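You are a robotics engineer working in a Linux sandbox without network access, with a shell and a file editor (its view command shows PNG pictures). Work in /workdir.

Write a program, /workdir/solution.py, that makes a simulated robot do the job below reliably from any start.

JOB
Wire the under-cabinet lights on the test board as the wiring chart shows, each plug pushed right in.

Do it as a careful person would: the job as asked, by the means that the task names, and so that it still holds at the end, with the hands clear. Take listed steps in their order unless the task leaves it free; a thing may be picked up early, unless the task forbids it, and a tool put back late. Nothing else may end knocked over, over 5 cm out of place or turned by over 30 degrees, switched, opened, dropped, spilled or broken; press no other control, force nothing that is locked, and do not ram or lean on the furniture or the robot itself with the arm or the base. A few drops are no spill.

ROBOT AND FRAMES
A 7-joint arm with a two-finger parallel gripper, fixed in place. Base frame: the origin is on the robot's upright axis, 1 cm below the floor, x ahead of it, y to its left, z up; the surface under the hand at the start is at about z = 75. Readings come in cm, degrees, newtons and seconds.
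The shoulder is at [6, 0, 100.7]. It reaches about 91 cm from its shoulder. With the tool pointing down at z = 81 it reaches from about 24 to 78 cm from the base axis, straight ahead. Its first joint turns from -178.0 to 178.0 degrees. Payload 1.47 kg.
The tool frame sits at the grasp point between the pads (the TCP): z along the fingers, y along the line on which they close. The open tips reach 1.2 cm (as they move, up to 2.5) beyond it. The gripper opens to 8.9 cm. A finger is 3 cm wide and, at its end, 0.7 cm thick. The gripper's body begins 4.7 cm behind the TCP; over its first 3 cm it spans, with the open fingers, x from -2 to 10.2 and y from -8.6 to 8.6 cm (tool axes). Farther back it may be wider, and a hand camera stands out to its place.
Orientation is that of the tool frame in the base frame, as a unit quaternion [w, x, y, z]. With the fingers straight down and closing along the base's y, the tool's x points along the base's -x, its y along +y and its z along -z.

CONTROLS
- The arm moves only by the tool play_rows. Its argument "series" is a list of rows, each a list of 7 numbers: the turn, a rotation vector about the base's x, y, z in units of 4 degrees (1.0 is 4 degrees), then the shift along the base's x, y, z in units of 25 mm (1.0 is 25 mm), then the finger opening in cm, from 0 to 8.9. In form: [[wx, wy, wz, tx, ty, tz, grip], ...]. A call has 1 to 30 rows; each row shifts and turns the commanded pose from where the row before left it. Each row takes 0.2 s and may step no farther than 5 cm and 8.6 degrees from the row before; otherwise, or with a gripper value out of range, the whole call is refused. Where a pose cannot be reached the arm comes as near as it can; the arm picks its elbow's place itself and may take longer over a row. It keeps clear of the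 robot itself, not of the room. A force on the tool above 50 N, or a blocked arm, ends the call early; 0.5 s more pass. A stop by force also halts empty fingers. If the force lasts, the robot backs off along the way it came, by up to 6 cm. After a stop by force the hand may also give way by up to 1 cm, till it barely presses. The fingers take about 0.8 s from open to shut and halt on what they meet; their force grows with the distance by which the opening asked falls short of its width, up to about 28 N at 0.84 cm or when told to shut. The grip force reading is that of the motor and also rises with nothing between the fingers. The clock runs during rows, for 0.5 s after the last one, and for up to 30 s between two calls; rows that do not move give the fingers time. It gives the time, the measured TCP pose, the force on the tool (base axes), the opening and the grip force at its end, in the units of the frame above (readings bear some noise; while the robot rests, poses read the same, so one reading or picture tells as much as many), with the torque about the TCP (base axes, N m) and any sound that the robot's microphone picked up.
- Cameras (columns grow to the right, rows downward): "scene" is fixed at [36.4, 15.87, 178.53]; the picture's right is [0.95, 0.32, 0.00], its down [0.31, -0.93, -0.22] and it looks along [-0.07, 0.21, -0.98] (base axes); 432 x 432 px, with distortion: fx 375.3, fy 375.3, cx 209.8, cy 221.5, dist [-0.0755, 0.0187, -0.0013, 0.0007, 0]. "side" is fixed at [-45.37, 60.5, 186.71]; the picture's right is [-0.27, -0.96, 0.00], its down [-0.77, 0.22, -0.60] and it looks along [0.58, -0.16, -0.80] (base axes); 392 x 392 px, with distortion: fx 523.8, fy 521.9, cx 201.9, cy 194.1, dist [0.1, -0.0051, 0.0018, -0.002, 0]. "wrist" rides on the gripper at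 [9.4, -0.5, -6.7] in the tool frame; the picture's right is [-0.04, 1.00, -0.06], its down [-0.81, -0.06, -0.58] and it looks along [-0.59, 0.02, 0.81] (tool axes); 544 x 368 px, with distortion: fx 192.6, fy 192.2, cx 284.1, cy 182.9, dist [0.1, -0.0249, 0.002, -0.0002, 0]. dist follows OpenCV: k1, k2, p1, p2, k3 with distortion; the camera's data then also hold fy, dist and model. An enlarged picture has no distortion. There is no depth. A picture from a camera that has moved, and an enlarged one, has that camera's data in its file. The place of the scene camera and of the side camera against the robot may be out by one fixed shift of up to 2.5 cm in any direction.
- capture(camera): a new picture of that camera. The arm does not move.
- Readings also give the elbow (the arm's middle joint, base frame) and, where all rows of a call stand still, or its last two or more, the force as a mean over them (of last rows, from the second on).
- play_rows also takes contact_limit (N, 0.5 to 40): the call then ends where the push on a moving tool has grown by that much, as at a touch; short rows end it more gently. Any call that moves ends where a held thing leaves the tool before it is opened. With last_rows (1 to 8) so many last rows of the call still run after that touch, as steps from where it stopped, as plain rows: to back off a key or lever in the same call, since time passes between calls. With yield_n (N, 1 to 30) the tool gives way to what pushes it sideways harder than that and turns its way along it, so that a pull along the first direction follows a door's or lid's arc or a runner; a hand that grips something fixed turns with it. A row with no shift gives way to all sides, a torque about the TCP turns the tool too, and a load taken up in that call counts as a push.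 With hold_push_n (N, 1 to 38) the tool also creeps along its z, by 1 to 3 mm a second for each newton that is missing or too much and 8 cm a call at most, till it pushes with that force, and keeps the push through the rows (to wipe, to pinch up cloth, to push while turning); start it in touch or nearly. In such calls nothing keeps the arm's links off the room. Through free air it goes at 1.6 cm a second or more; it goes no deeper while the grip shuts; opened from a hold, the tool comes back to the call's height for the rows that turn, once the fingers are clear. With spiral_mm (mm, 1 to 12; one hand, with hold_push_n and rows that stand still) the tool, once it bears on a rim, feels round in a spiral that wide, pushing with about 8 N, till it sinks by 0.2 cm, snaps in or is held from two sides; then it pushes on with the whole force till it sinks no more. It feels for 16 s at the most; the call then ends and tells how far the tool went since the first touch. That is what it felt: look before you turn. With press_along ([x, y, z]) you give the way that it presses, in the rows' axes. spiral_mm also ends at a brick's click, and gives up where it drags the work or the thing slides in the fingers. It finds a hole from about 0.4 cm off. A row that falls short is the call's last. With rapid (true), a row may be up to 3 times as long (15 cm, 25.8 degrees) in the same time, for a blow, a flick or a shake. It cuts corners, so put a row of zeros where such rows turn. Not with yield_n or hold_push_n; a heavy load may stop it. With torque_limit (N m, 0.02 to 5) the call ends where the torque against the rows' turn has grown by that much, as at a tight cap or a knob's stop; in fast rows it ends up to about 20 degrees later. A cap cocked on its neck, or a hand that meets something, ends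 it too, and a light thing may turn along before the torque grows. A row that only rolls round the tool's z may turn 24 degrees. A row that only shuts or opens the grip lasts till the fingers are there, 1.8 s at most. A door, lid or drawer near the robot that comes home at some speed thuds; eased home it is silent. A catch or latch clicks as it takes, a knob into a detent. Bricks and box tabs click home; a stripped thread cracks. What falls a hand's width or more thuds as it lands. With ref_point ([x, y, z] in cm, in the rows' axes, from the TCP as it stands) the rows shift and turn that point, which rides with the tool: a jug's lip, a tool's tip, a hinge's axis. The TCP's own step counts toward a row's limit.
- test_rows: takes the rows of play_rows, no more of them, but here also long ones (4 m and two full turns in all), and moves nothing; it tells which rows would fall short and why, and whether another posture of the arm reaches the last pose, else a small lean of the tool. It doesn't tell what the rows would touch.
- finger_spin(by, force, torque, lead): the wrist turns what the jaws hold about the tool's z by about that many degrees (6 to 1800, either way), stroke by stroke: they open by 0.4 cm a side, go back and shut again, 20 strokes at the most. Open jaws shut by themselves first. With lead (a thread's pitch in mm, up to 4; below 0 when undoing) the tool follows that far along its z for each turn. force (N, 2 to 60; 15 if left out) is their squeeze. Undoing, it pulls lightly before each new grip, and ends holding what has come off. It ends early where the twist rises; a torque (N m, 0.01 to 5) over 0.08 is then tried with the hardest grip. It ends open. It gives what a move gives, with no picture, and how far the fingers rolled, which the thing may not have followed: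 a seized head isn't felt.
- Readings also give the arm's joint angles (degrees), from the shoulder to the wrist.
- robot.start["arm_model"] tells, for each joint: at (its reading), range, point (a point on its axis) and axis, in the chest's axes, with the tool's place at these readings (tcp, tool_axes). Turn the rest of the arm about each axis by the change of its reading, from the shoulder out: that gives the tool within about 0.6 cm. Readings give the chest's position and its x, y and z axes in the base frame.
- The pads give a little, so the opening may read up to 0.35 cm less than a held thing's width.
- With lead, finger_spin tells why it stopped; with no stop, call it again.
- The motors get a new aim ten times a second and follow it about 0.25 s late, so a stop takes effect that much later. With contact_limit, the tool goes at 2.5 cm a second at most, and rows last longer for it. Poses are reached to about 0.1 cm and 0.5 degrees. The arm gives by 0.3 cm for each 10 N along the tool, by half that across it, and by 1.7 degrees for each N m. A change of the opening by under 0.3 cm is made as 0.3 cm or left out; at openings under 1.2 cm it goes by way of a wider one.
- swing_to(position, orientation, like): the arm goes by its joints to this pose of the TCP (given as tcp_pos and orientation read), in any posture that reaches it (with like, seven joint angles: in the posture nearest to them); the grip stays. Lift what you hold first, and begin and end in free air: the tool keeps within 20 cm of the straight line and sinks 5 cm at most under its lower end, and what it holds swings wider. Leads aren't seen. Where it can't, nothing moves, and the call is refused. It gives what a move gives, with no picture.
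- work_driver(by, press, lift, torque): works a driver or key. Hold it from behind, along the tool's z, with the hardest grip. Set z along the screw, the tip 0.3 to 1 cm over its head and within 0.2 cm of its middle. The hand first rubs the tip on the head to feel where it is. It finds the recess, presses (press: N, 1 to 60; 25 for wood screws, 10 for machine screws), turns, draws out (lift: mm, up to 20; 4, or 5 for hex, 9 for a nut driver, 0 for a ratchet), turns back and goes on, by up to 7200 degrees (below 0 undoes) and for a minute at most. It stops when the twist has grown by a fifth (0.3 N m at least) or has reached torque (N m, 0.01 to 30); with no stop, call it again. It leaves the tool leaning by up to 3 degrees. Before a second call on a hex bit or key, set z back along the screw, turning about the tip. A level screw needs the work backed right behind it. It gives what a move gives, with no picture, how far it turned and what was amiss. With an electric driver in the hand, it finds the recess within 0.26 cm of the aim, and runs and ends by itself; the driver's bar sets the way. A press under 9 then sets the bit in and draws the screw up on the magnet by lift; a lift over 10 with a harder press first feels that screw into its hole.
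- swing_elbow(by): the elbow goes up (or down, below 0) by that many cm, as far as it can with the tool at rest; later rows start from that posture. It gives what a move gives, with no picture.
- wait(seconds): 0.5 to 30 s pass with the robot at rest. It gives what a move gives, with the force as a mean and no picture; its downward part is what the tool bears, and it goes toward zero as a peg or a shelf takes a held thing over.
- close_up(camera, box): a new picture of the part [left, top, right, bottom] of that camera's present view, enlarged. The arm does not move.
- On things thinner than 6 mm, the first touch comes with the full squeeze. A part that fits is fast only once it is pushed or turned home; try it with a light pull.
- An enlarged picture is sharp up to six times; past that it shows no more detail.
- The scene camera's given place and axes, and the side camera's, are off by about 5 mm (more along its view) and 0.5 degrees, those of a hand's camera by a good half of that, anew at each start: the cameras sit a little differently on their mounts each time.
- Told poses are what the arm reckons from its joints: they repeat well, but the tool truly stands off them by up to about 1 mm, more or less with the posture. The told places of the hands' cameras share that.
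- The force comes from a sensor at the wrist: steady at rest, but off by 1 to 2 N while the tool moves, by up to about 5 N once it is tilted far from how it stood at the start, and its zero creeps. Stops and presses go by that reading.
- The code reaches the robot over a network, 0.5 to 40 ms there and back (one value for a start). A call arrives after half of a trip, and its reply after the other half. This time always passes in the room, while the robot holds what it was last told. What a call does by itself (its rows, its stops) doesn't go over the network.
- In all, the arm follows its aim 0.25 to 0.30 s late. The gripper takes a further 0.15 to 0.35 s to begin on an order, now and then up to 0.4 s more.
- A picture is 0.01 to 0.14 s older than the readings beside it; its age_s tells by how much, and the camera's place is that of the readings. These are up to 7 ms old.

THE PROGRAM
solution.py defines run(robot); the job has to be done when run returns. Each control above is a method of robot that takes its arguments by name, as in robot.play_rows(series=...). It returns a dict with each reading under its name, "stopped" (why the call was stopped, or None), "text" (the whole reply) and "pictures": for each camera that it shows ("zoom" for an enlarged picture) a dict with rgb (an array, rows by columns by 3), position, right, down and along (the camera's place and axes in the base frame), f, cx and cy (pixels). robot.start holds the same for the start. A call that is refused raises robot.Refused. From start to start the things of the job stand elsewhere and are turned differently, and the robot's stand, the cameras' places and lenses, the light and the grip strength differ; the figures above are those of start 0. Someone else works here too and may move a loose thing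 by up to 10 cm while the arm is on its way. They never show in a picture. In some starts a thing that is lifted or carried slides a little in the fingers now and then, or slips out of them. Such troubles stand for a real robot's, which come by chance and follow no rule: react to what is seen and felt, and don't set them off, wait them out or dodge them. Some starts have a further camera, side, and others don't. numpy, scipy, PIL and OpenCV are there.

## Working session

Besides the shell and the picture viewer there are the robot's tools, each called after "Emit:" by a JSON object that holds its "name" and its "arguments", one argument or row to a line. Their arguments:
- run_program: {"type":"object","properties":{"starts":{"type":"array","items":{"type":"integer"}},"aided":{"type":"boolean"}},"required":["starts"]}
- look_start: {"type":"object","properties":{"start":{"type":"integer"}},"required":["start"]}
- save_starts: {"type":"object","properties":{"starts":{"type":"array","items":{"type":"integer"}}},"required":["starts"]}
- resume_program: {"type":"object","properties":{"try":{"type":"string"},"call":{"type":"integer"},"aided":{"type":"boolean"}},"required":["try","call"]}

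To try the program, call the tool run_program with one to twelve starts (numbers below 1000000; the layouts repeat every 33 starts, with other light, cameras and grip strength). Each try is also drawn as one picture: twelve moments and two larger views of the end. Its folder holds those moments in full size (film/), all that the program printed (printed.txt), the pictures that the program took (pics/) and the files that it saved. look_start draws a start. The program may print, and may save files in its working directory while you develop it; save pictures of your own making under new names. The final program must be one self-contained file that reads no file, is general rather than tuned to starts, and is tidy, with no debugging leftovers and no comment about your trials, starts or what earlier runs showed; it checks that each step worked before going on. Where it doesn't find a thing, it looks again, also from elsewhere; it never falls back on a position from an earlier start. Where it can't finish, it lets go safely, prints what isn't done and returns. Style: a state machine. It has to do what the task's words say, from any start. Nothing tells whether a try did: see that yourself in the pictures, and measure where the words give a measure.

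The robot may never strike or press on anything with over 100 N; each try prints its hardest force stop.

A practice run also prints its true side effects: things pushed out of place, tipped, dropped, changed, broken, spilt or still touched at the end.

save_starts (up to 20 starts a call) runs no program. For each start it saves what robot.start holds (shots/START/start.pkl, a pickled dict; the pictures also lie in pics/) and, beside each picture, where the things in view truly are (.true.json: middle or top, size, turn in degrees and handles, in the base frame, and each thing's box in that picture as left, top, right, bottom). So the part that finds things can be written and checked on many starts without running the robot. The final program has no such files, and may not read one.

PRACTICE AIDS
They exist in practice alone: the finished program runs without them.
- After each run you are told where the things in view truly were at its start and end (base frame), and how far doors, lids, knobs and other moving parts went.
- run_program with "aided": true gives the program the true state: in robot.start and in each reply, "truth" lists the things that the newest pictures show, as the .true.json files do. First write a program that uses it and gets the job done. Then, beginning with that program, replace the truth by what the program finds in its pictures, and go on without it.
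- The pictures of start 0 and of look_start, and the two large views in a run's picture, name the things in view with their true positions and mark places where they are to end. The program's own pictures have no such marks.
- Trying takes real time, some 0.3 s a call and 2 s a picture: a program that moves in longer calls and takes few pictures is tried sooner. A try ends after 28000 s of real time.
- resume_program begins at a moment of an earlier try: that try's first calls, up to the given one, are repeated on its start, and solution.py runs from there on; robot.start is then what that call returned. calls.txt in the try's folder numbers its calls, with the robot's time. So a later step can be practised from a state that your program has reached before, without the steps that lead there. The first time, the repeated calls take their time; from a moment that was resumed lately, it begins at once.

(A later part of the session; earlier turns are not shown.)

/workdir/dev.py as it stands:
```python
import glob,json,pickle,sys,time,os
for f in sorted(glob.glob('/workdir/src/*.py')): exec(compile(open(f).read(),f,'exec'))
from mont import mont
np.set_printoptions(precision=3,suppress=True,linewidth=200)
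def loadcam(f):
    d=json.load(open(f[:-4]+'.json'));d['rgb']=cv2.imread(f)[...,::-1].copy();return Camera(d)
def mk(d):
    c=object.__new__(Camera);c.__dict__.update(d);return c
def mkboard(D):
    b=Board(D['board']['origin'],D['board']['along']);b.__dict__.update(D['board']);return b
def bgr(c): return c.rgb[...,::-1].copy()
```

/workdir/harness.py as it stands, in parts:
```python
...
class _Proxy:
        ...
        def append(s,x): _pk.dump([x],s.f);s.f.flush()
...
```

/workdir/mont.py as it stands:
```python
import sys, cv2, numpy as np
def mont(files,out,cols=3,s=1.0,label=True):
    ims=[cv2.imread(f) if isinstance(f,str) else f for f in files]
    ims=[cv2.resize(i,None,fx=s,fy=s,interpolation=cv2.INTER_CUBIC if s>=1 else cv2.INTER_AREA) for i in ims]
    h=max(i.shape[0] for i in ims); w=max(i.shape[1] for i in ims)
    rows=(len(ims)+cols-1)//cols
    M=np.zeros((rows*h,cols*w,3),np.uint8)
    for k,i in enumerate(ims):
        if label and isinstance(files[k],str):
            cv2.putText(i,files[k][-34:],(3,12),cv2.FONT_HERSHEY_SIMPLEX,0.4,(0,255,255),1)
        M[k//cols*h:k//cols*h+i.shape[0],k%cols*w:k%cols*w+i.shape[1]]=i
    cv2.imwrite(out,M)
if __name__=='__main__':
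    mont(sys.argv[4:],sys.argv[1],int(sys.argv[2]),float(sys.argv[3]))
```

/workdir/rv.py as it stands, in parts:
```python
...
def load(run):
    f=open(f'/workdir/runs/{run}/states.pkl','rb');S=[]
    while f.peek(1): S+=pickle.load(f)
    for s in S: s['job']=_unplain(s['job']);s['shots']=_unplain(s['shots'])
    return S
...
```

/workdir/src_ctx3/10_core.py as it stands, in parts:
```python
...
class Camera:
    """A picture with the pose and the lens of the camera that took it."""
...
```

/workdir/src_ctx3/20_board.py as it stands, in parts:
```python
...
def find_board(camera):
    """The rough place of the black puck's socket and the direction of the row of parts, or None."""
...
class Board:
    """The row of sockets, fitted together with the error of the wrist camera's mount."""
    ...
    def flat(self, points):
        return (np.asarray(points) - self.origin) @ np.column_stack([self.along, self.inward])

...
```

```bash
cd /workdir && cat build.sh exp.sh lg.sh ctx.py harness.py; ls runs | tail -30
```

```text
#!/bin/bash
# build.sh [rounds] [try call]  -> development build ; build.sh final
cd /workdir
if [ "$1" = final ]; then cat src/*.py > solution.py; else
R=None; [ -n "$2" ] && R="('$2',$3)"
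( cat src/*.py harness.py; echo "RESUME=$R"; echo "STOP_ROUNDS=${1:-30}" ) > solution.py; fi
python3 -m py_compile solution.py && wc -l solution.py
#!/bin/bash
# exp.sh try call STATE rounds
./build.sh ${4:-0} $1 $2; sed -i "s/state=State\[S\['state'\]\]/state=State.$3/" solution.py
#!/bin/bash
# lg.sh batch_start from to
awk -v a=$2 -v b=$3 '{ if ($1 ~ /^[0-9]+$/) n=$1; if (n>=a && n<=b) print }' runs/${1%_*}_start${1#*_}/log.txt | sed -E 's/ +/ /g; s/^ ([0-9]+) [0-9.]+ /\1 /' | cut -c1-170
import re,sys
# ctx.py run STATE before after [which]
L=open(f'/workdir/runs/{sys.argv[1].replace("_","_start")}/log.txt').read().split('\n');k=0
for i,l in enumerate(L):
    if sys.argv[2] in l and not ('WITHDRAW' in l and ('SURVEY' in L[i+2] or 'SURVEY' in L[i+1])):
        if len(sys.argv)<6 or k==int(sys.argv[5]): print('\n'.join(re.sub(r'^ (\d+) [\d.]+ ',r'\1 ',re.sub(' +',' ',x)).split(': the force')[0][:120] for x in L[i-int(sys.argv[3]):i+int(sys.argv[4])]))
        k+=1

# ======== development harness (not part of the solution)
import pickle as _pk, time as _tm, os as _os, traceback as _tb
_LOG=open('log.txt','w'); np.set_printoptions(precision=2,suppress=True,linewidth=220)
def _log(*a): print(*a,file=_LOG,flush=True)
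_SKIP=('time','tcp_pos','orientation','wrist_force','wrist_torque','finger_gap','finger_force','joint angles','elbow','chest position','chest axes',"joints allow a turn about the tool's z of")
class _Proxy:
    def __init__(s,robot): s.r=robot;s.start=robot.start;s.Refused=robot.Refused;s.n=0;s.job=None;s.truth=[]
    def __getattr__(s,name):
        def call(**k):
            r=getattr(s.r,name)(**k);s.n+=1;j=s.job
            if name=='close_up':
                if r.get('truth'): s.truth.append(r['truth'])
            elif j is not None and j.links is not None and 'tcp_pos' in r:
                b=j.board;F=np.array([b.along,b.inward,UP]);p=np.array(r['tcp_pos'])
                ex=[l[:110] for l in r['text'].split('\n') if l.split(':')[0] not in _SKIP and 'mean force' not in l]
                _log('   ',s.n,r['time'],np.append(b.flat(p),p[2]-j.table_z),'F',np.round(F@r['wrist_force'],1),'g',r['finger_gap'],r['finger_force'],*ex,*([np.round(r['joint angles'])] if 'reach' in r['text'] else []))
            return r
        return call
def _plain(x):
    if isinstance(x,(Plug,Lead,Board,Camera,Bundle)): return ('__obj__',type(x).__name__,{k:_plain(v) for k,v in x.__dict__.items() if k not in ('sightings','rgb','masks','light','table','shown','tape')})
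    if isinstance(x,dict): return {k:_plain(v) for k,v in x.items()}
    if isinstance(x,(list,tuple)): return type(x)(_plain(v) for v in x)
    return x
def _unplain(x):
    if isinstance(x,tuple) and len(x)==3 and isinstance(x[0],str) and x[0]=='__obj__':
        o=object.__new__(globals()[x[1]]);o.__dict__.update(_unplain(x[2]));return o
    if isinstance(x,dict): return {k:_unplain(v) for k,v in x.items()}
    if isinstance(x,(list,tuple)): return type(x)(_unplain(v) for v in x)
    return x
def run(robot):
    px=_Proxy(robot);state=State.FIND_BOARD
    if RESUME:
        px.start=_pk.load(open(f'/workdir/runs/{RESUME[0]}/start.pkl','rb'));px.n=RESUME[1]
    _pk.dump(px.start,open('start.pkl','wb'))
    job=px.job=Job(px)
    if RESUME:
        f=open(f'/workdir/runs/{RESUME[0]}/states.pkl','rb')
        while True:
            S=_pk.load(f)[0]
            if S['n']==RESUME[1]: break
        job.__dict__.update(_unplain(S['job']));state=State[S['state']];h=job.hand;h.reading=robot.start;h.aim_pos,h.aim_axes,h.grip=S['hand']
    class _St:
        f=open('states.pkl','wb')
        def append(s,x): _pk.dump([x],s.f);s.f.flush()
    states=_St();last=None;seq=[];shots=[]
    cu=job.close_up
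    def close_up(*a):
        c=cu(*a);shots.append((px.n,_plain(c),job.hand.pos,job.hand.axes,px.truth[-1] if px.truth else None));return c
    job.close_up=close_up
    try:
        while state is not None:
            states.append(dict(n=px.n,state=state.name,job=_plain({k:(set(v) if isinstance(v,set) else v) for k,v in job.__dict__.items() if k not in ('robot','hand','close_up')}),hand=(job.hand.aim_pos,job.hand.aim_axes,job.hand.grip),truth=px.truth,shots=shots))
            px.truth=[];shots=[];t0=_tm.process_time();was=state
            _log(px.n,state.name,'socket',job.socket,'t',job.hand.reading['time'])
            state=job.step(state) if hasattr(job,'step') else getattr(job,state.value)()
            seq.append({'SURVEY':' s','CHOOSE':'','PULL_FREE':'F','INSPECT':'i','PICK_UP':'p','CARRY':'c','INSERT':f'{job.socket}','PRESS_HOME':'H','UNPLUG':'U','LAY_DOWN':'L'}.get(was.name,'' if was.name[:4] in ('FIND','READ','FEEL','FINI') else was.name))
            b=job.board
            if was.name=='FIND_SOCKETS': _log('  =',b.unsure(),np.bincount([s[3] for s in b.sightings]),b.misses.max(),b.flat(SHOULDER),job.table_z)
            if was.name=='FEEL_TABLE': _log('  =',job.table_z,job.scale,job.links,[job.socket_lean(s) for s in range(12)])
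            if was.name=='SURVEY':
                last=px.truth
                cv2.imwrite(f'top{px.n:04d}.jpg',job.view.rgb[...,::-1],[cv2.IMWRITE_JPEG_QUALITY,95,cv2.IMWRITE_JPEG_SAMPLING_FACTOR,cv2.IMWRITE_JPEG_SAMPLING_FACTOR_444])
                _log('  =',job.seated,np.array(list(job.protrusions.values())),[(len(B.plugs),len(B.pairings[0][1]),np.round([p[0] for p in B.pairings[:3]],1)) for B in job.bundles.values()],'cpu',round(_tm.process_time()-t0,1),__import__('resource').getrusage(0).ru_maxrss//1024,'MB')
            if was.name=='CHOOSE' and state.name in ('INSPECT','PULL_FREE'): _log('  =',job.move,b.flat(job.plug.pos),'hind',round(hindrances(job.leads,*job.move).max(),1),round(job.trouble(job.leads),1),'cpu',round(_tm.process_time()-t0,1))
            if was.name=='INSPECT': _log('  =',b.flat(job.plug.pos),round(job.plug.pos[2]-job.table_z,2),np.degrees([wrapped(job.plug.yaw-bearing(b.inward)),job.plug.tilt,job.plug.roll]),'share',round(getattr(job,'share',0),2))
            if was.name=='PICK_UP' and job.held: _log('  =',job.held.pos,np.degrees(job.held.tilt))
            if was.name=='INSERT' and hasattr(job,'seen'): _log('  =',job.seen[1],round(job.share,2))
            if was.name=='PULL_FREE': _log('  =',job.pulls,'cpu',round(_tm.process_time()-t0,1))
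            if job.rounds>STOP_ROUNDS: break
    except Exception: print(_tb.format_exc()[-700:])
    states.append(dict(n=px.n,state='END',job=_plain({k:v for k,v in job.__dict__.items() if k not in ('robot','hand','close_up')}),truth=px.truth,shots=shots))
    if last:
        b=job.board;pairs=set();dep={}
        for T in last:
            for i,t in enumerate(T[:len(T)-2]):
                if t['name'].endswith('lead') and all('plug' in x['name'] for x in T[i+1:i+3]):
                    so=[]
                    for x in T[i+1:i+3]:
                        d=np.array(x['centre'])-b.sockets+b.inward*1.215*job.scale;k=int(np.linalg.norm(d,axis=1).argmin())
                        so.append(k if np.linalg.norm(d[k])<1 else -1);dep[k]=round(float(d[k]@b.inward),1)
                    pairs.add(tuple(sorted(so)))
        _log('RESULT',sorted(pairs),'depth',min(dep.values()),max(dep.values()))

015_start13
015_start14
015_start15
015_start16
015_start17
016_start14
017_start17
018_start14
019_start17
020_start12
020_start14
020_start16
020_start17
020_start18
020_start19
020_start20
021_start54
021_start55
021_start56
021_start57
021_start58
021_start59
021_start60
022_start165
022_start61
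022_start62
022_start63
022_start64
022_start65
022_start67
```

```bash
cd /workdir && grep -n "reach" runs/02[012]_*/log.txt | sed -E 's/ +/ /g' | cut -c1-330; ./lg.sh 022_65 470 505; cat src/50_trace.py
```

```text
runs/020_start12/log.txt:459: 601 744.3 [-7.76 -1.87 22.18] F [-0.3 0.1 0.3] g 1.73 0.0 out of reach, approached as far as the arm can: row 23 (row 23: the arm is stretched; short by 0.9 cm and 0.0 [ 64. 63. 12. 21. -11. 96. 25.]
runs/020_start16/log.txt:438: 650 737.0 [-18.49 -1.71 22.2 ] F [0. 0.3 0.4] g 1.76 0.1 out of reach, approached as far as the arm can: row 23 (row 23: the arm is stretched; short by 0.8 cm and 0.0 [ 77. 62. 13. 22. -11. 96. 30.]
runs/020_start17/log.txt:55: 122 159.9 [43.87 -1.87 23. ] F [0. 0.2 0.3] g 1.77 0.0 out of reach, approached as far as the arm can: row 23 (row 23: the arm is stretched; short by 0.9 cm and 0.0 [ 16. 64. -14. 21. 8. 94. -28.]
runs/022_start65/log.txt:336: 471 556.3 [ 41.12 -24.64 12.19] F [-0.4 -0.2 -0.2] g 2.24 0.0 out of reach, approached as far as the arm can: row 7 (row 7: joint 7 at its end (1 is at the shoulder); short stops so far: 1 [ 66. 102. -111. 122. 89. 119. 175.]
runs/022_start65/log.txt:348: 480 572.2 [ 27.78 -18.47 6.99] F [-0.4 -0.2 -0.1] g 1.16 28.2 out of reach, approached as far as the arm can: row 13 (row 13: joint 7 at its end (1 is at the shoulder); sho stops so far: 1 [ 100. 98. -100. 134. 90. 103. 175.]
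runs/022_start65/log.txt:357: 486 591.5 [ 23.91 -22.57 32.45] F [-0.4 -0.2 -0.1] g 2.16 0.0 out of reach, approached as far as the arm can: row 7 (row 7: the arm would meet the robot's body; short by 1. stops so far: 1 [ 64. 101. -152. 116. 73. 155. 175.]
471 [ 41.12 -24.64 12.19] F [-0.4 -0.2 -0.2] g 2.24 0.0 out of reach, approached as far as the arm can: row 7 (row 7: joint 7 at its end (1 is at the shoulder); short sto
 = [ 31.01 -23.64] 0.51 [132.33 0.03 -6.13] share 0.91
472 PICK_UP socket 5 t 556.3
473 [ 32.37 -22.41 9.32] F [-0.1 -0.4 0. ] g 1.76 0.1 stops so far: 1
474 [ 32.25 -22.37 7.36] F [-0.4 -0.3 0.1] g 1.72 0.1 stops so far: 1
475 [ 32.37 -22.45 4.15] F [-0.2 -0.2 0. ] g 1.72 0.1 stops so far: 1
476 [ 32.36 -22.49 3.93] F [-0.2 -0.3 0. ] g 1.72 0.0 stops so far: 1
477 [ 32.31 -22.45 2.67] F [-0.3 -0.4 0.2] g 1.72 0.1 stops so far: 1
478 [ 32.3 -22.46 2.68] F [-0.4 -0.2 0.1] g 1.16 28.2 stops so far: 1
 = [ 1.75 0. -2.17] 0.14479890210475016
478 CARRY socket 5 t 566.7
479 [ 32.28 -22.48 7.05] F [-0.2 -0.3 -0.2] g 1.16 28.1 stops so far: 1
480 [ 27.78 -18.47 6.99] F [-0.4 -0.2 -0.1] g 1.16 28.2 out of reach, approached as far as the arm can: row 13 (row 13: joint 7 at its end (1 is at the shoulder); sho sto
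480 LAY_DOWN socket 5 t 572.2
481 [ 32.27 -22.57 7.04] F [-0.2 -0.2 -0.2] g 1.16 27.5 stops so far: 1
482 [ 32.22 -22.5 2.82] F [-0.4 -0.3 0.1] g 1.16 27.8 stops so far: 1
483 [ 32.23 -22.5 2.83] F [-0.4 -0.3 0. ] g 1.16 27.9 stops so far: 1
484 [ 32.23 -22.5 2.83] F [-0.4 -0.2 0.1] g 1.76 0.1 stops so far: 1
484 WITHDRAW socket 5 t 580.4
485 [ 32.21 -22.49 24.48] F [-0.4 -0.1 -0.2] g 1.76 0.2 stops so far: 1
485 SURVEY socket 5 t 589.6
486 [ 23.91 -22.57 32.45] F [-0.4 -0.2 -0.1] g 2.16 0.0 out of reach, approached as far as the arm can: row 7 (row 7: the arm would meet the robot's body; short by 1. sto
487 [ 24.01 -22.54 32.46] F [-0.6 -0.3 0. ] g 2.16 0.0 stops so far: 1
488 [ 23.99 -22.54 32.45] F [-0.5 -0.3 0.1] g 2.16 0.0 stops so far: 1
 = [4, 2, 6, 3, 9, 7, 10] [2.79 2.79 2.87 2.81 2.99 2.75 2.74] [(4, 2, array([ 0. , 40.8, 53.8])), (8, 4, array([ 0. , 36.5, 43.4]))] cpu 1.3 282 MB
503 SURVEY socket 5 t 599.4
504 [ 21.38 -24.73 43.17] F [-0.4 -0.4 0. ] g 2.16 0.1 stops so far: 1
505 [ 21.43 -24.71 43.23] F [-0.5 -0.5 0.1] g 2.16 0.0 stops so far: 1
# ---------------------------------------------------------------------------------------------- following the cables

CABLE_LENGTH = 36.0


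def cable_pieces(mask, plug_cover):
    """Middle lines, in cm of the top view, of the stretches where a single cable runs by itself."""
    px = np.argwhere((mask > 0.45) & (cv2.dilate(plug_cover, disc(0.4 / CELL)) == 0))[:, ::-1]
    if not len(px):
        return []
    angles = np.arange(36) * np.pi / 18
    spokes = np.column_stack([np.cos(angles), np.sin(angles)])
    ring = np.vstack([sample(mask, part[:, None] + spokes * 0.6 / CELL) for part in np.array_split(px, len(px) // 30000 + 1)])
    filled = ring > 0.4
    lone = ((filled != np.roll(filled, 1, axis=1)).sum(1) == 4) & (np.linalg.norm(filled @ spokes, axis=1) < 0.6 * filled.sum(1))
    lone &= filled.sum(1) < 1.4 * np.median(filled.sum(1))
    image = np.zeros(mask.shape, np.uint8)
    image[px[lone, 1], px[lone, 0]] = 1
    image &= cv2.blur(np.float32(image), (11, 11)) > 0.7 * cv2.blur(np.float32(mask > 0.45), (11, 11))
    labels, _ = ndi.label(image)
    pieces = []
    for label, box in enumerate(ndi.find_objects(labels), 1):
        px = np.argwhere(labels[box] == label)[:, ::-1] + [box[1].start, box[0].start]
        graph = cKDTree(px).sparse_distance_matrix(cKDTree(px), 2.3)
        bins = (dijkstra(graph, indices=dijkstra(graph, indices=0).argmax()) // 5).astype(int)
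        if bins.max() < 5:
            continue
        line = np.column_stack([np.bincount(bins, c) / np.bincount(bins) for c in px.T])[1:-1]
        for _ in range(2):
            across = unit(np.gradient(ndi.gaussian_filter1d(line, 1.0, axis=0, mode="nearest"), axis=0)) @ [[0, -1], [1, 0]]
            profile = sample(mask, line[:, None] + across[:, None] * np.arange(-7, 8)[:, None]) + 1e-3
            line = line + across * (profile @ np.arange(-7, 8) / profile.sum(1))[:, None]
        pieces.append(line * CELL)
    return pieces


def bridges(ends, ways, toll):
    """The cheapest smooth lines between loose ends: {end: {other end: (cost, toll paid, line)}}."""
    stride, stiffness, limit = 0.4, 2.0, 12.0
    turns = np.radians([0, 3, -3, 7, -7, 13, -13, 22, -22, 35, -35])
    source, trail, heading = np.arange(len(ends)), np.float32(ends[:, None]), bearing(ways)
    cost, paid = np.zeros(len(ends)), np.zeros(len(ends))
    cheapest, near, found = np.full(2000003, limit), cKDTree(ends), {end: {} for end in range(len(ends))}
    while len(source) and trail.shape[1] < 60:
        distance, goal = near.query(trail[:, -1], k=3, distance_upper_bound=0.9)
        i, k = np.nonzero((distance > 0.3) & (distance < 0.9))
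        goal, last = goal[i, k], bearing(ends[goal[i, k]] - trail[i, -1])
        total = cost[i] + stiffness / stride * (wrapped(last - heading[i]) ** 2 + wrapped(bearing(-ways[goal]) - last) ** 2)
        order = np.argsort(total)
        for j in order[np.unique((source[i] * len(ends) + goal)[order], return_index=True)[1]]:
            a, b = source[i[j]], goal[j]
            if a != b and total[j] < found[a].get(b, [limit])[0]:
                line = np.vstack([trail[i[j]], ends[b]])
                found[a][b], found[b][a] = (total[j], paid[i[j]], line), (total[j], paid[i[j]], line[::-1])
        headings = heading[:, None] + turns
        places = trail[:, -1:] + stride * np.dstack([np.cos(headings), np.sin(headings)])
        tolls = stride * sample(toll, places / CELL, outside=50)
        costs = (cost[:, None] + tolls + stiffness / stride * turns ** 2).ravel()
        grain = np.where(tolls > 0.35 * stride, 3, 1)
        cells = np.dstack([places / 0.1, wrapped(headings) / 0.09]) // grain[..., None]
        keys = ((cells.astype(int) @ [7919, 1299709, 104729] + source[:, None] * 611953 + grain) % len(cheapest)).ravel()
        better = np.flatnonzero(costs < cheapest[keys])
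        better = better[np.argsort(costs[better])]
        better = better[np.sort(np.unique(keys[better], return_index=True)[1])][:30000]
        cheapest[keys[better]] = costs[better]
        parent = better // len(turns)
        trail = np.concatenate([trail[parent], places.reshape(-1, 1, 2)[better]], axis=1, dtype=np.float32)
        source, heading, cost, paid = source[parent], headings.ravel()[better], costs[better], paid[parent] + tolls.ravel()[better]
    return found


def routes_from(first, plug_count, pieces, links, longest):
    """Ways from one plug over pieces and bridges to others: (cost, other plug, loose ends passed)."""
    lengths = [run_along(piece)[-1] for piece in pieces]
    queue, routes = [(0.0, 0.0, (first,))], []
    for _ in range(4000):
        if not queue:
            break
        cost, length, passed = heapq.heappop(queue)
        for end, (price, _, line) in links[passed[-1]].items():
            reached = length + 0.4 * (len(line) - 0.5)
            if end < plug_count:
                routes.append((cost + price, reached, passed + (end,)))
                continue
            piece, far_end = (end - plug_count) // 2, plug_count + ((end - plug_count) ^ 1)
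            if reached + lengths[piece] < longest and (end not in passed or lengths[piece] < 4):
                heapq.heappush(queue, (cost + price, reached + lengths[piece], passed + (end, far_end)))
    return routes


def smoothed(line, pieces):
    """A smooth cable through a line, and how unlikely the line's kinks make it."""
    points = evenly(line, 0.4)
    weights = np.where(pieces.query(points)[0] < 0.16, 1 / 0.04 ** 2, 1 / 0.15 ** 2)
    second, third = (np.diff(np.eye(len(points)), n, axis=0) for n in (2, 3))
    smooth = np.linalg.solve(np.diag(weights) + 20 * second.T @ second + 2000 * third.T @ third, weights[:, None] * points)
    strain = weights * ((smooth - points) ** 2).sum(1)
    strain[1:-1] += 20 * ((second @ smooth) ** 2).sum(1)
    strain[1:-2] += 2000 * ((third @ smooth) ** 2).sum(1)
    return smooth, np.log1p(ndi.uniform_filter1d(strain, 3) / 2).sum()


def guessed_cable(first, last, length):
    """A plain loop between two plugs, to stand for a cable that cannot be followed."""
    t = np.linspace(0, 1, 60)[:, None]
    a, b = first.at(-BODY - SLEEVE), last.at(-BODY - SLEEVE)
    loops = [a + (b - a) * t * t * (3 - 2 * t) - bulge * t * (1 - t) * ((1 - t) * first.heading + t * last.heading)
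             for bulge in range(5, 100, 2)]
    return min(loops, key=lambda loop: abs(run_along(loop)[-1] - length))


def trace(view, colour, plugs, length):
    """Ways in which cables may join these plugs, the likeliest first: (cost, {(plug, plug): cable})."""
    if len(plugs) < 2:
        return [(0.0, {})]
    mask = view.masks[colour]
    other = cv2.dilate(view.masks[COLOURS[colour == "black"]], disc(3)) > 0.4
    cover = np.max([plug.cover(view) for plug in plugs], axis=0)
    remote = cv2.distanceTransform(np.uint8((mask < 0.45) | ~view.table), cv2.DIST_L2, 3) * CELL
    pieces = cable_pieces(mask * (remote < 8), cover)
    if not pieces:
        return [(0.0, {})]
    depth = cv2.distanceTransform(np.uint8(mask > 0.45), cv2.DIST_L2, 5) * CELL
    radius = np.median(sample(depth, np.vstack(pieces)[None] / CELL))
    toll = 0.1 + 4 * ramp(mask, 0.6, 0.1) + ramp(depth / radius, 0.8, 0.2) + 1.5 * ramp(depth / radius, 1.3, 1.9)
    toll = np.where(other | view.tape | ~view.table | (cover > 0), np.minimum(toll, 0.5), toll) + 4 * ramp(remote, 6, 9)
    cv2.polylines(toll, [np.int32(piece[1:-1] / CELL) for piece in pieces], False, 12.0, 7)
    stubs = [view.project([plug.at(-BODY), plug.at(-BODY - SLEEVE)]) * CELL for plug in plugs]
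    stubs = np.array(stubs + [stub for piece in pieces for stub in (piece[[2, 0]], piece[[-3, -1]])])
    links = bridges(stubs[:, 1], unit(stubs[:, 1] - stubs[:, 0]), toll)
    table, sure_points = np.float32(view.table), cKDTree(np.vstack(pieces))
    worth = np.array([run_along(piece)[-1] * (0.2 + 0.8 * sample(table, piece[None] / CELL).mean()) for piece in pieces])

    def cable(passed):
        parts = [links[a][b][2] if i % 2 == 0 else pieces[(a - len(plugs)) // 2][::b - a]
                 for i, (a, b) in enumerate(zip(passed, passed[1:]))]
        line, kinks = smoothed(np.vstack(parts), sure_points)
        run = run_along(line)
        rise = sum((plugs[i].at(-BODY - SLEEVE)[2] - view.level[2]) * (1 + np.cos(np.pi * ramp(s, 0, 7))) / 2
                   for i, s in ((passed[0], run), (passed[-1], run[-1] - run)))
        points = view.on_plane(line / CELL, view.level + rise[:, None] * UP)
        slack = 0.35 + 0.1 * (rise[0] + rise[-1]) + 0.06 * (1 - sample(table, line[None] / CELL)).sum()
        misfit = 3 * np.log1p((max(abs(run_along(points)[-1] - length) - 0.9, 0) / slack) ** 2 / 3)
        return kinks + misfit + sum(links[a][b][1] for a, b in zip(passed[::2], passed[1::2])), points

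    states = [(0.0, {}, frozenset(), np.zeros(len(pieces)))]
    for first in range(len(plugs)):
        routes = [r for r in routes_from(first, len(plugs), pieces, links, length + 5) if r[2][-1] > first and r[1] > length - 10]
        routes.sort(key=lambda r: r[0] + abs(r[1] - length))
        choices = [(passed[-1], np.bincount((np.array(passed[1:-1:2], int) - len(plugs)) // 2, minlength=len(pieces)), *cable(passed))
                   for _, _, passed in routes[:60]]
        choices += [(last, 0, 20.0, guessed_cable(plugs[first], plugs[last], length)) for last in range(first + 1, len(plugs))
                    if np.linalg.norm(stubs[first, 1] - stubs[last, 1]) < length + 1]
        grown = []
        for cost, cables, joined, used in states:
            grown.append((cost + (0 if first in joined else 12), cables, joined | {first}, used))
            grown += [(cost + price, {**cables, (first, last): points}, joined | {first, last}, used + uses)
                      for last, uses, price, points in choices if not joined & {first, last}]
        totals = [cost + worth @ abs(used - 1) for cost, _, joined, used in grown]
        ranking = np.argsort(totals)[:400]
        states = [grown[i] for i in ranking]
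    pairings = {}
    for i in ranking:
        pairings.setdefault(frozenset(grown[i][1]), (totals[i], grown[i][1]))
    return list(pairings.values())


class Bundle:
    """What is known of the leads of one colour: their plugs, and the doubt about each way of pairing these."""

    def __init__(self, plugs, sockets, pairings, earlier=None):
        self.plugs, self.sockets, self.handled = plugs, sockets, None
        doubts = np.array([cost for cost, _ in pairings]) - pairings[0][0]
        if earlier is not None and earlier.plugs and plugs:
            recalled = np.array([min(doubt + earlier.drift(old, cables, plugs) for doubt, old in earlier.pairings[:8])
                                 for _, cables in pairings])
            doubts = np.maximum(doubts, 0.95 * np.minimum(recalled - recalled.min() + earlier.pairings[0][0], 22))
        self.pairings = sorted(zip(doubts, (cables for _, cables in pairings)), key=lambda pairing: pairing[0])

    def seat(self, plug, socket):
        """Notes that the handled plug has gone into a socket."""
        self.plugs[self.handled], self.sockets[self.handled] = plug, socket

    def drift(self, pairs, later_pairs, later_plugs):
        """How unlikely the plugs' wanderings are if these leads have become those."""
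        def cost(pair, later):
            ways = np.array([np.linalg.norm(self.plugs[a].middle - later_plugs[b].middle) for a, b in zip(pair, later)])
            rates = [4.0 if self.sockets[a] is not None else 1.0 if self.handled in pair else 2.5 for a in pair]
            return (np.log(np.hypot(1, ways / 0.4)) + 0.05 * ways) @ rates

        table = np.reshape([min(cost(a, b), cost(a, b[::-1])) for a in pairs for b in later_pairs], (len(pairs), len(later_pairs)))
        return table[linear_sum_assignment(table)].sum() + 15 * np.ptp(table.shape)
```

```bash
cd /workdir && cat rv.py t21.py t20.py t15.py | head -120; python3 rv.py 022_start65 $(python3 - <<'E'
import glob
fs=sorted(glob.glob('runs/022_start65/top*.jpg'))
print(','.join(str(i) for i,f in enumerate(fs) if '0521' in f or '0503' in f))
E
)
```

```text
from dev import *
import dev
exec(open('/workdir/harness.py').read().split('def _plain')[1].split('def run(')[0].join(['def _plain','']))
COLS=[(0,0,255),(0,170,0),(255,0,0),(255,0,255),(0,160,255),(200,200,0)]
def load(run):
    f=open(f'/workdir/runs/{run}/states.pkl','rb');S=[]
    while f.peek(1): S+=pickle.load(f)
    for s in S: s['job']=_unplain(s['job']);s['shots']=_unplain(s['shots'])
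    return S
def shot(run,sh):
    c=sh[1];c.rgb=cv2.imread(picmap(run)[sh[0]])[...,::-1].copy();return c
@functools.lru_cache(None)
def picmap(run):
    fs=sorted(glob.glob(f'/workdir/runs/{run}/pics/*zoom.png'),key=lambda f:int(f.split('/')[-1].split('_')[0]))
    ns=[int(l.split()[0]) for l in open(f'/workdir/runs/{run}/calls.txt') if 'close_up' in l]
    return dict(zip(ns[::-1],fs[::-1]))
def draw(c,p,im=None,col=(0,255,0)):
    im=bgr(c) if im is None else im
    pts,n,_=p.outline(c)
    for q in c.project(p.place(pts)): cv2.circle(im,tuple(np.int32(np.round(q*16))),14,col,-1,cv2.LINE_AA,4)
    return im
def topview(run,s):
    j=s['job'];T=j['view'];T.rgb=cv2.imread(f"/workdir/runs/{run}/top{s['n']:04d}.jpg")[...,::-1].copy();return T
def redo(run,s):
    T=topview(run,s);board=s['job']['board']
    u, v = np.meshgrid(AREA[0, 0] + np.arange(T.size[0]) * CELL, AREA[1, 1] - np.arange(T.size[1]) * CELL,sparse=True)
    faces = np.interp(np.arange(T.size[0]), *T.project(board.sockets).T)
    T.shown = (np.arange(T.size[1])[:, None] > faces + 0.5 / CELL) | (u < SOCKET_SPACING[0] - 12)
    T.sort_pixels(u,v,cv2.dilate(T.rgb.max(2),disc(3))>1);return T
def annotated(run,s,nxt=None,lines=True):
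    T=topview(run,s);im=bgr(T);j=s['job']
    for c in COLOURS:
        if lines:
            for k,l in enumerate(j['bundles'][c].pairings[0][1].values()): cv2.polylines(im,[np.int32(T.project(l))],False,COLS[k],2)
        for p,so in zip(j['bundles'][c].plugs,j['bundles'][c].sockets):
            if so is None: cv2.arrowedLine(im,*map(tuple,np.int32(T.project([p.at(-2.5),p.at(0)]))),(255,128,0),2)
    if nxt and nxt['state'] in ('INSPECT','PULL_FREE'): cv2.circle(im,tuple(np.int32(T.project(nxt['job']['plug'].middle))),50,(0,0,255),2)
    cv2.putText(im,f"{s['n']} {nxt['state'] if nxt else ''} {nxt['job']['socket'] if nxt else ''}",(150,760),0,1.6,(0,0,255),4)
    return im[:780]
if __name__=='__main__':
    run=sys.argv[1];S=load(run);I=[i for i,s in enumerate(S) if i and S[i-1]['state']=='SURVEY']
    sel=[I[int(k)] for k in sys.argv[2].split(',')] if len(sys.argv)>2 else I
    n=len(sel);cols=1 if n==1 else 2 if n<=6 else 3 if n<=15 else 4
    mont([annotated(run,S[i],S[i+1] if i+1<len(S) else None) for i in sel],'v/a.png',cols,min(0.8,0.95/cols))
from t20 import *
ims=[]
for run in sys.argv[1:]:
    S=load(run);s=[s for s in S if s['state'] in('INSPECT','PULL_FREE')][0];j=s['job'];L=relead(j['leads']);b=j['board']
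    t=time.time();M=plan_moves(L,b,j['links'],lambda *a:0);t=time.time()-t
    out=''
    im=np.full((400,1000,3),200,np.uint8)
    for k,l in enumerate(L): cv2.polylines(im,[np.int32((b.flat(np.c_[l.line,0*l.line[:,0]])*[1,-1]+[40,3])*10)],False,COLS[k],1)
    for i,e,so in M:
        h=hindrances(L,i,e).sum();k=hookings(L,i,e,(so,PART[so]),b).sum()
        out+=f' {"abcdef"[i]}{so}'+(f'(h{h:.1f})' if h>0.7 else '')+(f'(k{k:.1f})' if k else '');L[i]=L[i].plugged(e,so,b)
    for k,l in enumerate(L): cv2.polylines(im,[np.int32((b.flat(np.c_[l.line,0*l.line[:,0]])*[1,-1]+[40,3])*10)],False,COLS[k],3)
    ims.append(im);print(run,round(t,1),out)
mont(ims,'v/a.png',3,0.6)
from rv import *
import re
def relead(leads): return [Lead(l.colour,l.line,l.sockets) for l in leads]
def logrows(run):
    R={}
    for l in open(f'/workdir/runs/{run}/log.txt'):
        m=re.match(r'\s+(\d+) [\d.]+ \[([^\]]*)\] F \[([^\]]*)\] g (\S+) (\S+)(.*)',l)
        if m: R[int(m[1])]=(np.array(m[2].split(),float),np.array(m[3].split(),float),float(m[4]),m[6])
    return R
PART={a:b for l in [(0,1),(2,4),(5,9),(6,3),(7,10),(8,11)] for a,b in (l,l[::-1])}
if __name__=='__main__':
  for run in sys.argv[1:]:
    S=load(run);R=logrows(run);out=[]
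    for i,s in enumerate(S[:-5]):
        if s['state']=='INSPECT' and S[i+1]['state']=='PICK_UP':
            j=s['job'];L=relead(j['leads']);so=j['socket']
            if len(L)<6: continue
            h=hindrances(L,*j['move']);k=hookings(L,*j['move'],(so,PART[so]),j['board'])
            n=[x for x in range(i,i+6) if S[x]['state'] in('SURVEY',)]
            if not n: continue
            n=n[0];seq=''.join(x['state'][0] for x in S[i:n])
            carry=[np.linalg.norm(R[c][1]-R[S[i+1]['n']+2][1]) for c in range(S[i+2]['n']+1,S[i+3]['n']+1) if c in R] if 'C' in seq else [0]
            snag=any('stopped' in R[c][3] for c in range(S[n]['n']-1,S[n+1]['n']) if c in R)
            if h.max()>1.9 or k.max()>0 or max(carry)>1.5 or snag or seq[:4]!='IPCI': out.append(f"{s['n']}:{so} h{h.max():.1f}/{h.sum():.1f} k{k.sum():.1f} F{max(carry):.1f} {seq}{' SNAG' if snag else ''}")
            if snag: break
    print(run,*out,sep='\n   ')
from rv import *
def mkjob(run,s):
    class R: start=pickle.load(open(f'/workdir/runs/{run}/start.pkl','rb'))
    job=Job(R);job.__dict__.update(s['job']);return job
if __name__=='__main__':
  for run,sel in (("013_start33",(6,12)),("013_start17",(12,13,14))):
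    S=load(run);I=[i for i,s in enumerate(S) if i and S[i-1]['state']=='SURVEY'];B={}
    for k in sel:
        i=I[k];job=mkjob(run,S[i-1]);job.bundles=B;job.top_view=lambda p:redo(run,S[i])
        if run[-2:]=='33' and 0 not in job.seated: job.seated.append(0)
        t=time.time();job.survey();t1=time.time();job.doubts=5;st=job.choose();t2=time.time()
        print(run,S[i]['n'],job.seated,[(len(b.plugs),np.round([p[0] for p in b.pairings[:3]],1)) for b in B.values()],st.name,job.socket,round(t1-t,1),round(t2-t1,1))
        if st.name=='PULL_FREE': p=job.plan_pull();print(job.move,p[:2],job.board.flat(p[3]+job.board.origin),round(time.time()-t2,1))
```

View /workdir/v/a.png

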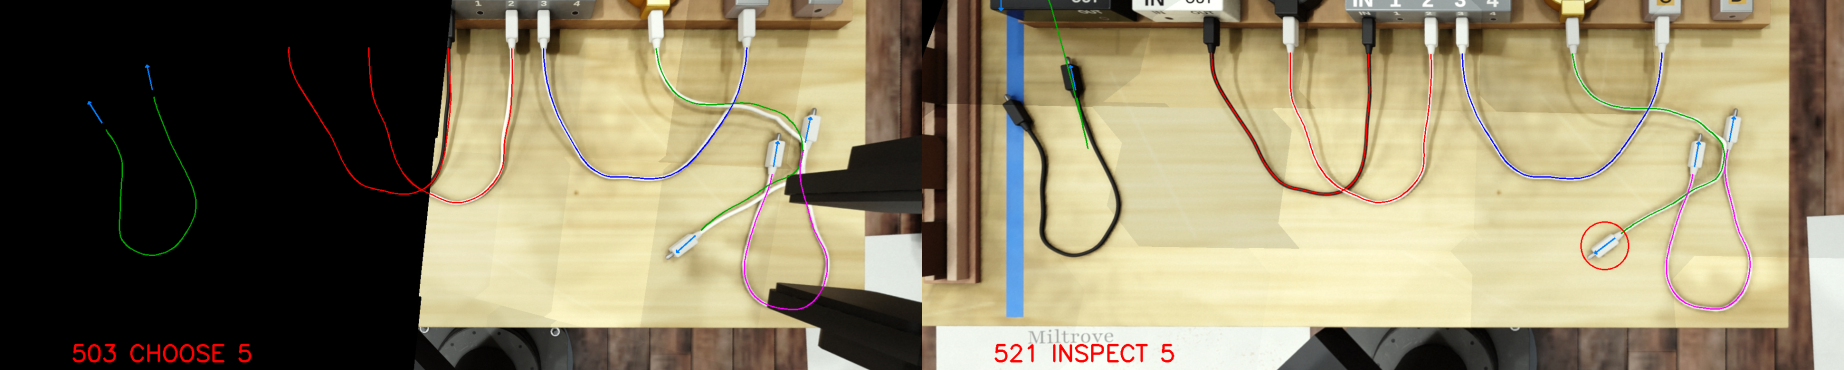

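```bash
cd /workdir && cat dev.py; cat > t29.py <<'E'
from dev import *
import json
P=[]
for d in sorted(glob.glob('shots/*'),key=lambda d:int(d.split('/')[1]))[:42]:
    st=pickle.load(open(d+'/start.pkl','rb'))
    f=find_board(Camera(st['pictures']['scene']))
    b=Board(*f)
    T=json.load(open(glob.glob(d+'/pics/*scene.true.json')[0]))
    T=T if isinstance(T,list) else T['things']
    for t in T:
        if 'plug' in t['name']: P.append((int(d.split('/')[1]),*b.flat(np.array(t['centre']))))
P=np.array(P);np.set_printoptions(precision=1,suppress=True)
print(len(P),P[np.argsort(P[:,1])[:8]],P[np.argsort(-P[:,2])[:8]],P[np.argsort(P[:,2])[:5]],P[np.argsort(-P[:,1])[:5]])
E
python3 t29.py; cat src/20_board.py
```

```text
import glob,json,pickle,sys,time,os
for f in sorted(glob.glob('/workdir/src/*.py')): exec(compile(open(f).read(),f,'exec'))
from mont import mont
np.set_printoptions(precision=3,suppress=True,linewidth=200)
def loadcam(f):
    d=json.load(open(f[:-4]+'.json'));d['rgb']=cv2.imread(f)[...,::-1].copy();return Camera(d)
def mk(d):
    c=object.__new__(Camera);c.__dict__.update(d);return c
def mkboard(D):
    b=Board(D['board']['origin'],D['board']['along']);b.__dict__.update(D['board']);return b
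def bgr(c): return c.rgb[...,::-1].copy()
420 [[ 18.  -31.7  -5.7]
 [ 30.  -30.8  -5. ]
 [ 34.  -30.1 -22.3]
 [  0.  -29.9 -15.8]
 [ 20.  -29.8 -23. ]
 [ 33.  -29.3 -13.5]
 [ 19.  -29.2  -7. ]
 [ 32.  -28.6  -9.7]] [[ 35.  -21.   -0.5]
 [ 11.  -14.   -1.2]
 [ 21.    3.2  -1.4]
 [ 29.   32.   -1.6]
 [ 13.   15.3  -1.6]
 [ 11.   21.5  -1.8]
 [ 11.   16.5  -1.9]
 [ 11.   33.3  -2. ]] [[ 25.  -16.6 -27. ]
 [  1.  -28.1 -24.8]
 [  4.   -8.4 -24.8]
 [ 40.   -6.  -24.7]
 [ 25.   -3.7 -24.5]] [[ 36.   39.1  -7.2]
 [  7.   38.7 -17.6]
 [  3.   38.1  -7.1]
 [ 40.   37.2 -18.2]
 [  6.   35.5  -3.5]]
# ---------------------------------------------------------------------------------------------- the board

# The parts as seen from above: place along the board, then shapes painted in order as
# (round, distance behind the sockets' face, half width, half depth, brightness in blue).
PARTS = [
    (-22.3, [(False, 2.8, 5.7, 2.8, 0.05)]),
    (-10.2, [(False, 3.6, 4.4, 3.6, 1.0)]),
    (0.0, [(True, 3.9, 3.3, 3.3, 0.05), (True, 3.9, 2.6, 2.6, 1.0), (False, 3.9, 0.8, 0.8, 0.15)]),
    (14.1, [(False, 2.6, 8.0, 2.6, 0.7)]),
    (28.0, [(True, 3.9, 2.6, 2.6, 1.0), (False, 3.9, 0.8, 0.8, 0.15)]),
    (37.0, [(False, 7.6, 1.6, 7.6, 1.0), (False, 1.8, 0.9, 0.9, 0.15)]),
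    (44.0, [(False, 12.2, 1.6, 12.2, 1.0), (False, 1.8, 0.9, 0.9, 0.15)]),
]
SOCKET_SPACING = np.array([-18.55, -12.0, -8.0, 0.0, 8.0, 11.0, 14.0, 17.0, 20.0, 28.0, 37.0, 44.0])
SOCKET_RADIUS = 0.29
SOCKET_HEIGHT = 3.0


def part_template(shapes, cell):
    _, depth, half_width, half_depth, _ = shapes[0]
    fine = 4
    counts = [(2 * int(round(half / cell)) + 1) * fine for half in (half_width + 1.3, half_depth + 1.0)]
    u, v = np.meshgrid(*[(np.arange(n) - (n - 1) / 2) * cell / fine for n in counts])
    image = np.full(u.shape, 0.3, np.float32)
    for is_round, middle, a, b, level in shapes:
        dv = v + depth - middle
        image[np.hypot(u, dv) < a if is_round else (abs(u) < a) & (abs(dv) < b)] = level
    image = cv2.resize(image, None, fx=1 / fine, fy=1 / fine, interpolation=cv2.INTER_AREA)
    return cv2.GaussianBlur(image, (0, 0), 0.6), depth


def find_board(camera):
    """The rough place of the black puck's socket and the direction of the row of parts, or None."""
    cell, height = 0.5, NOMINAL_TABLE_Z + 4.0
    blue = cv2.GaussianBlur(camera.rgb[..., 2].astype(np.float32), (0, 0), 0.8)
    x, y = np.meshgrid(*[np.arange(-120, 120, cell)] * 2)
    plan = sample(blue, camera.project(np.dstack([x, y, np.full(x.shape, height)])), outside=100)
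    plan += np.random.default_rng(0).normal(0, 3, plan.shape).astype(np.float32)
    grid = np.dstack(np.meshgrid(np.arange(-90, 90, cell), np.arange(25, 120, cell)))
    templates = [(place, *part_template(shapes, cell)) for place, shapes in PARTS]
    best_score, best_hits = 0, None
    for yaw in np.radians(np.arange(-180, 180, 2.0)):
        frame = np.array([[np.sin(yaw), -np.cos(yaw)], [np.cos(yaw), np.sin(yaw)]])
        image = sample(plan, (grid @ frame + 120) / cell)
        maps = []
        for place, template, depth in templates:
            h, w = np.array(template.shape) // 2
            match = cv2.copyMakeBorder(cv2.matchTemplate(image, template, cv2.TM_CCOEFF_NORMED),
                                       h, h, w, w, cv2.BORDER_CONSTANT)
            maps.append(shifted(match, place / cell, depth / cell))
        total = sum(np.maximum(cv2.dilate(m, np.ones((3, 7))), 0.3) for m in maps)
        if total.max() > best_score:
            i, j = np.unravel_index(total.argmax(), total.shape)
            near = np.s_[max(i - 2, 0):i + 3, max(j - 4, 0):j + 5]
            best_score = total.max()
            best_hits = np.array([[place, *((grid[near].reshape(-1, 2)[m[near].argmax()] + [place, 0]) @ frame),
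                                   m[near].max()] for (place, _), m in zip(PARTS, maps)])
    hits = best_hits[best_hits[:, 3] > 0.6]
    if len(hits) < 4 or best_score < 4.2:
        return None
    along, origin = np.polyfit(hits[:, 0], hits[:, 1:3], 1)
    return np.append(origin, NOMINAL_TABLE_Z + SOCKET_HEIGHT), unit(np.append(along, 0))


def find_holes(camera, origin, along):
    """Round dark holes in the upright plane through the sockets: (pixel, rough place) of each."""
    cell, normal = 0.025, np.cross(UP, along)
    middle = camera.on_plane(camera.size / 2, origin, normal)
    corner = origin + along * ((middle - origin) @ along - 14) - UP * 6
    frame = np.array([along, UP]) * cell
    px = camera.project(corner + np.dstack(np.meshgrid(np.arange(1120), np.arange(480))) @ frame)
    face = sample(np.log(cv2.GaussianBlur(camera.rgb.astype(np.float32).mean(2), (0, 0), 0.7) + 15), px)
    rim, core = cv2.dilate(face, disc(4)), cv2.dilate(face, disc(5))
    contrast = np.min([shifted(rim, 13 * np.cos(a), 13 * np.sin(a)) for a in np.arange(12) * np.pi / 6], 0) - core
    blobs, count = ndi.label((contrast > 0.12) & (camera.margin(px) > 14))
    angles, radii = np.arange(48) * np.pi / 24, np.arange(4, 19, 0.25)
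    spokes = np.column_stack([np.cos(angles), np.sin(angles)])
    shape = np.column_stack([np.ones(48), spokes, np.cos(2 * angles), np.sin(2 * angles)])
    holes = []
    for row, column in ndi.center_of_mass(contrast, blobs, range(1, count + 1)):
        centre = np.array([column, row])
        for _ in range(2):
            profiles = sample(face, centre + spokes[:, None] * radii[:, None])
            edge = radii[ndi.gaussian_filter1d(profiles, 2, axis=1, order=1).argmax(1)]
            fit = np.linalg.lstsq(shape, edge, rcond=None)[0]
            centre = centre + fit[1:3]
        scale = SOCKET_RADIUS / (fit[0] * cell)
        if np.std(edge - shape @ fit) < 0.5 and np.hypot(*fit[3:]) < 1.0 and 0.72 < scale < 1.4:
            point = corner + centre @ frame
            holes.append((camera.project(point), camera.pos + (point - camera.pos) * scale))
    return holes


class Board:
    """The row of sockets, fitted together with the error of the wrist camera's mount."""

    def __init__(self, origin, along):
        self.origin, self.along = origin, along
        self.sockets = origin + SOCKET_SPACING[:, None] * along
        self.mount = np.zeros(6)
        self.sightings, self.misses = [], []
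        self.first_guess = np.append(origin, np.arctan2(along[1], along[0]))

    @property
    def inward(self):
        return np.cross(UP, self.along)

    def point(self, u, v, z):
        """The point u along the board and v toward it from the black puck's socket, at height z."""
        return np.append((self.origin + u * self.along + v * self.inward)[:2], z)

    def flat(self, points):
        return (np.asarray(points) - self.origin) @ np.column_stack([self.along, self.inward])

    def add_views(self, cameras):
        """Takes in pictures from one place; tells how many sockets they showed."""
        holes = [(camera, px, place) for camera in cameras
                 for px, place in find_holes(corrected(camera, self.mount), self.origin, self.along)]
        if not holes:
            return 0
        eye = corrected(cameras[0], self.mount).pos
        places = np.array([place for _, _, place in holes])
        rays = unit(places - eye)
        slack = 1.5 if self.sightings else 5.0
        best_score, best = 0, []
        for shift in (places[:, None] - self.sockets).reshape(-1, 3):
            if np.linalg.norm(shift) < slack + 1.5:
                offsets = self.sockets + shift - places[:, None]
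                miss = np.hypot(np.linalg.norm(np.cross(offsets, rays[:, None]), axis=2) / 0.6,
                                np.linalg.norm(offsets, axis=2) / 3.0)
                score = np.maximum(1 - miss.min(1) ** 2, 0).sum() - 0.1 * np.linalg.norm(shift)
                if score > best_score:
                    best_score = score
                    best = [(camera, px, np.linalg.norm(place - eye), row.argmin())
                            for (camera, px, place), row in zip(holes, miss) if row.min() < 1]
        if len({s[3] for s in best}) < (1 if self.sightings else 3):
            return 0
        self.sightings += best
        self.fit()
        return len(best)

    def fit(self):
        axes = np.array([s[0].axes for s in self.sightings])
        eyes = np.array([s[0].pos for s in self.sightings])
        rays = np.array([s[0].axes @ s[0].ray(s[1]) for s in self.sightings])
        ranges = np.array([s[2] for s in self.sightings])
        index = np.array([s[3] for s in self.sightings])

        def unpack(x):
            along = np.array([np.cos(x[3]), np.sin(x[3]), 0])
            return along, x[:3] + (1 + x[4]) * SOCKET_SPACING[:, None] * along + x[12:].reshape(-1, 3)

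        def misses(x):
            lines = unpack(x)[1][index] - eyes - x[6:9] @ axes
            turned = np.einsum("ni,nij->nj", Rotation.from_rotvec(x[9:12]).apply(rays), axes)
            return np.cross(lines, turned), np.linalg.norm(lines, axis=1) / ranges - 1 - x[5]

        def residuals(x):
            sideways, in_depth = misses(x)
            return np.concatenate([sideways.ravel() / 0.03, in_depth / 0.1, (x[:4] - self.first_guess) / [4, 4, 2, 0.03],
                                   x[4:6] / [0.02, 0.05], x[6:9] / 0.3, x[9:12] / 0.006, x[12:] / np.tile([0.2, 0.3, 0.06], 12)])

        start = np.concatenate([self.origin, [np.arctan2(self.along[1], self.along[0]), 0, 0], self.mount, np.zeros(36)])
        x = least_squares(residuals, start, x_scale="jac").x
        x = least_squares(residuals, x, loss="soft_l1", f_scale=2.0, x_scale="jac").x
        self.origin, self.mount = x[:3], x[6:12]
        self.along, self.sockets = unpack(x)
        self.misses = np.linalg.norm(misses(x)[0], axis=1)

    def unsure(self):
        """The sockets that have not yet been seen well from two sides."""
        rays = [[] for _ in self.sockets]
        for (camera, px, _, index), miss in zip(self.sightings, self.misses):
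            if miss < 0.15:
                rays[index].append(camera.ray(px))
        return [i for i, r in enumerate(rays) if not r or (np.array(r) @ np.array(r).T).min() > np.cos(np.radians(25))]
```

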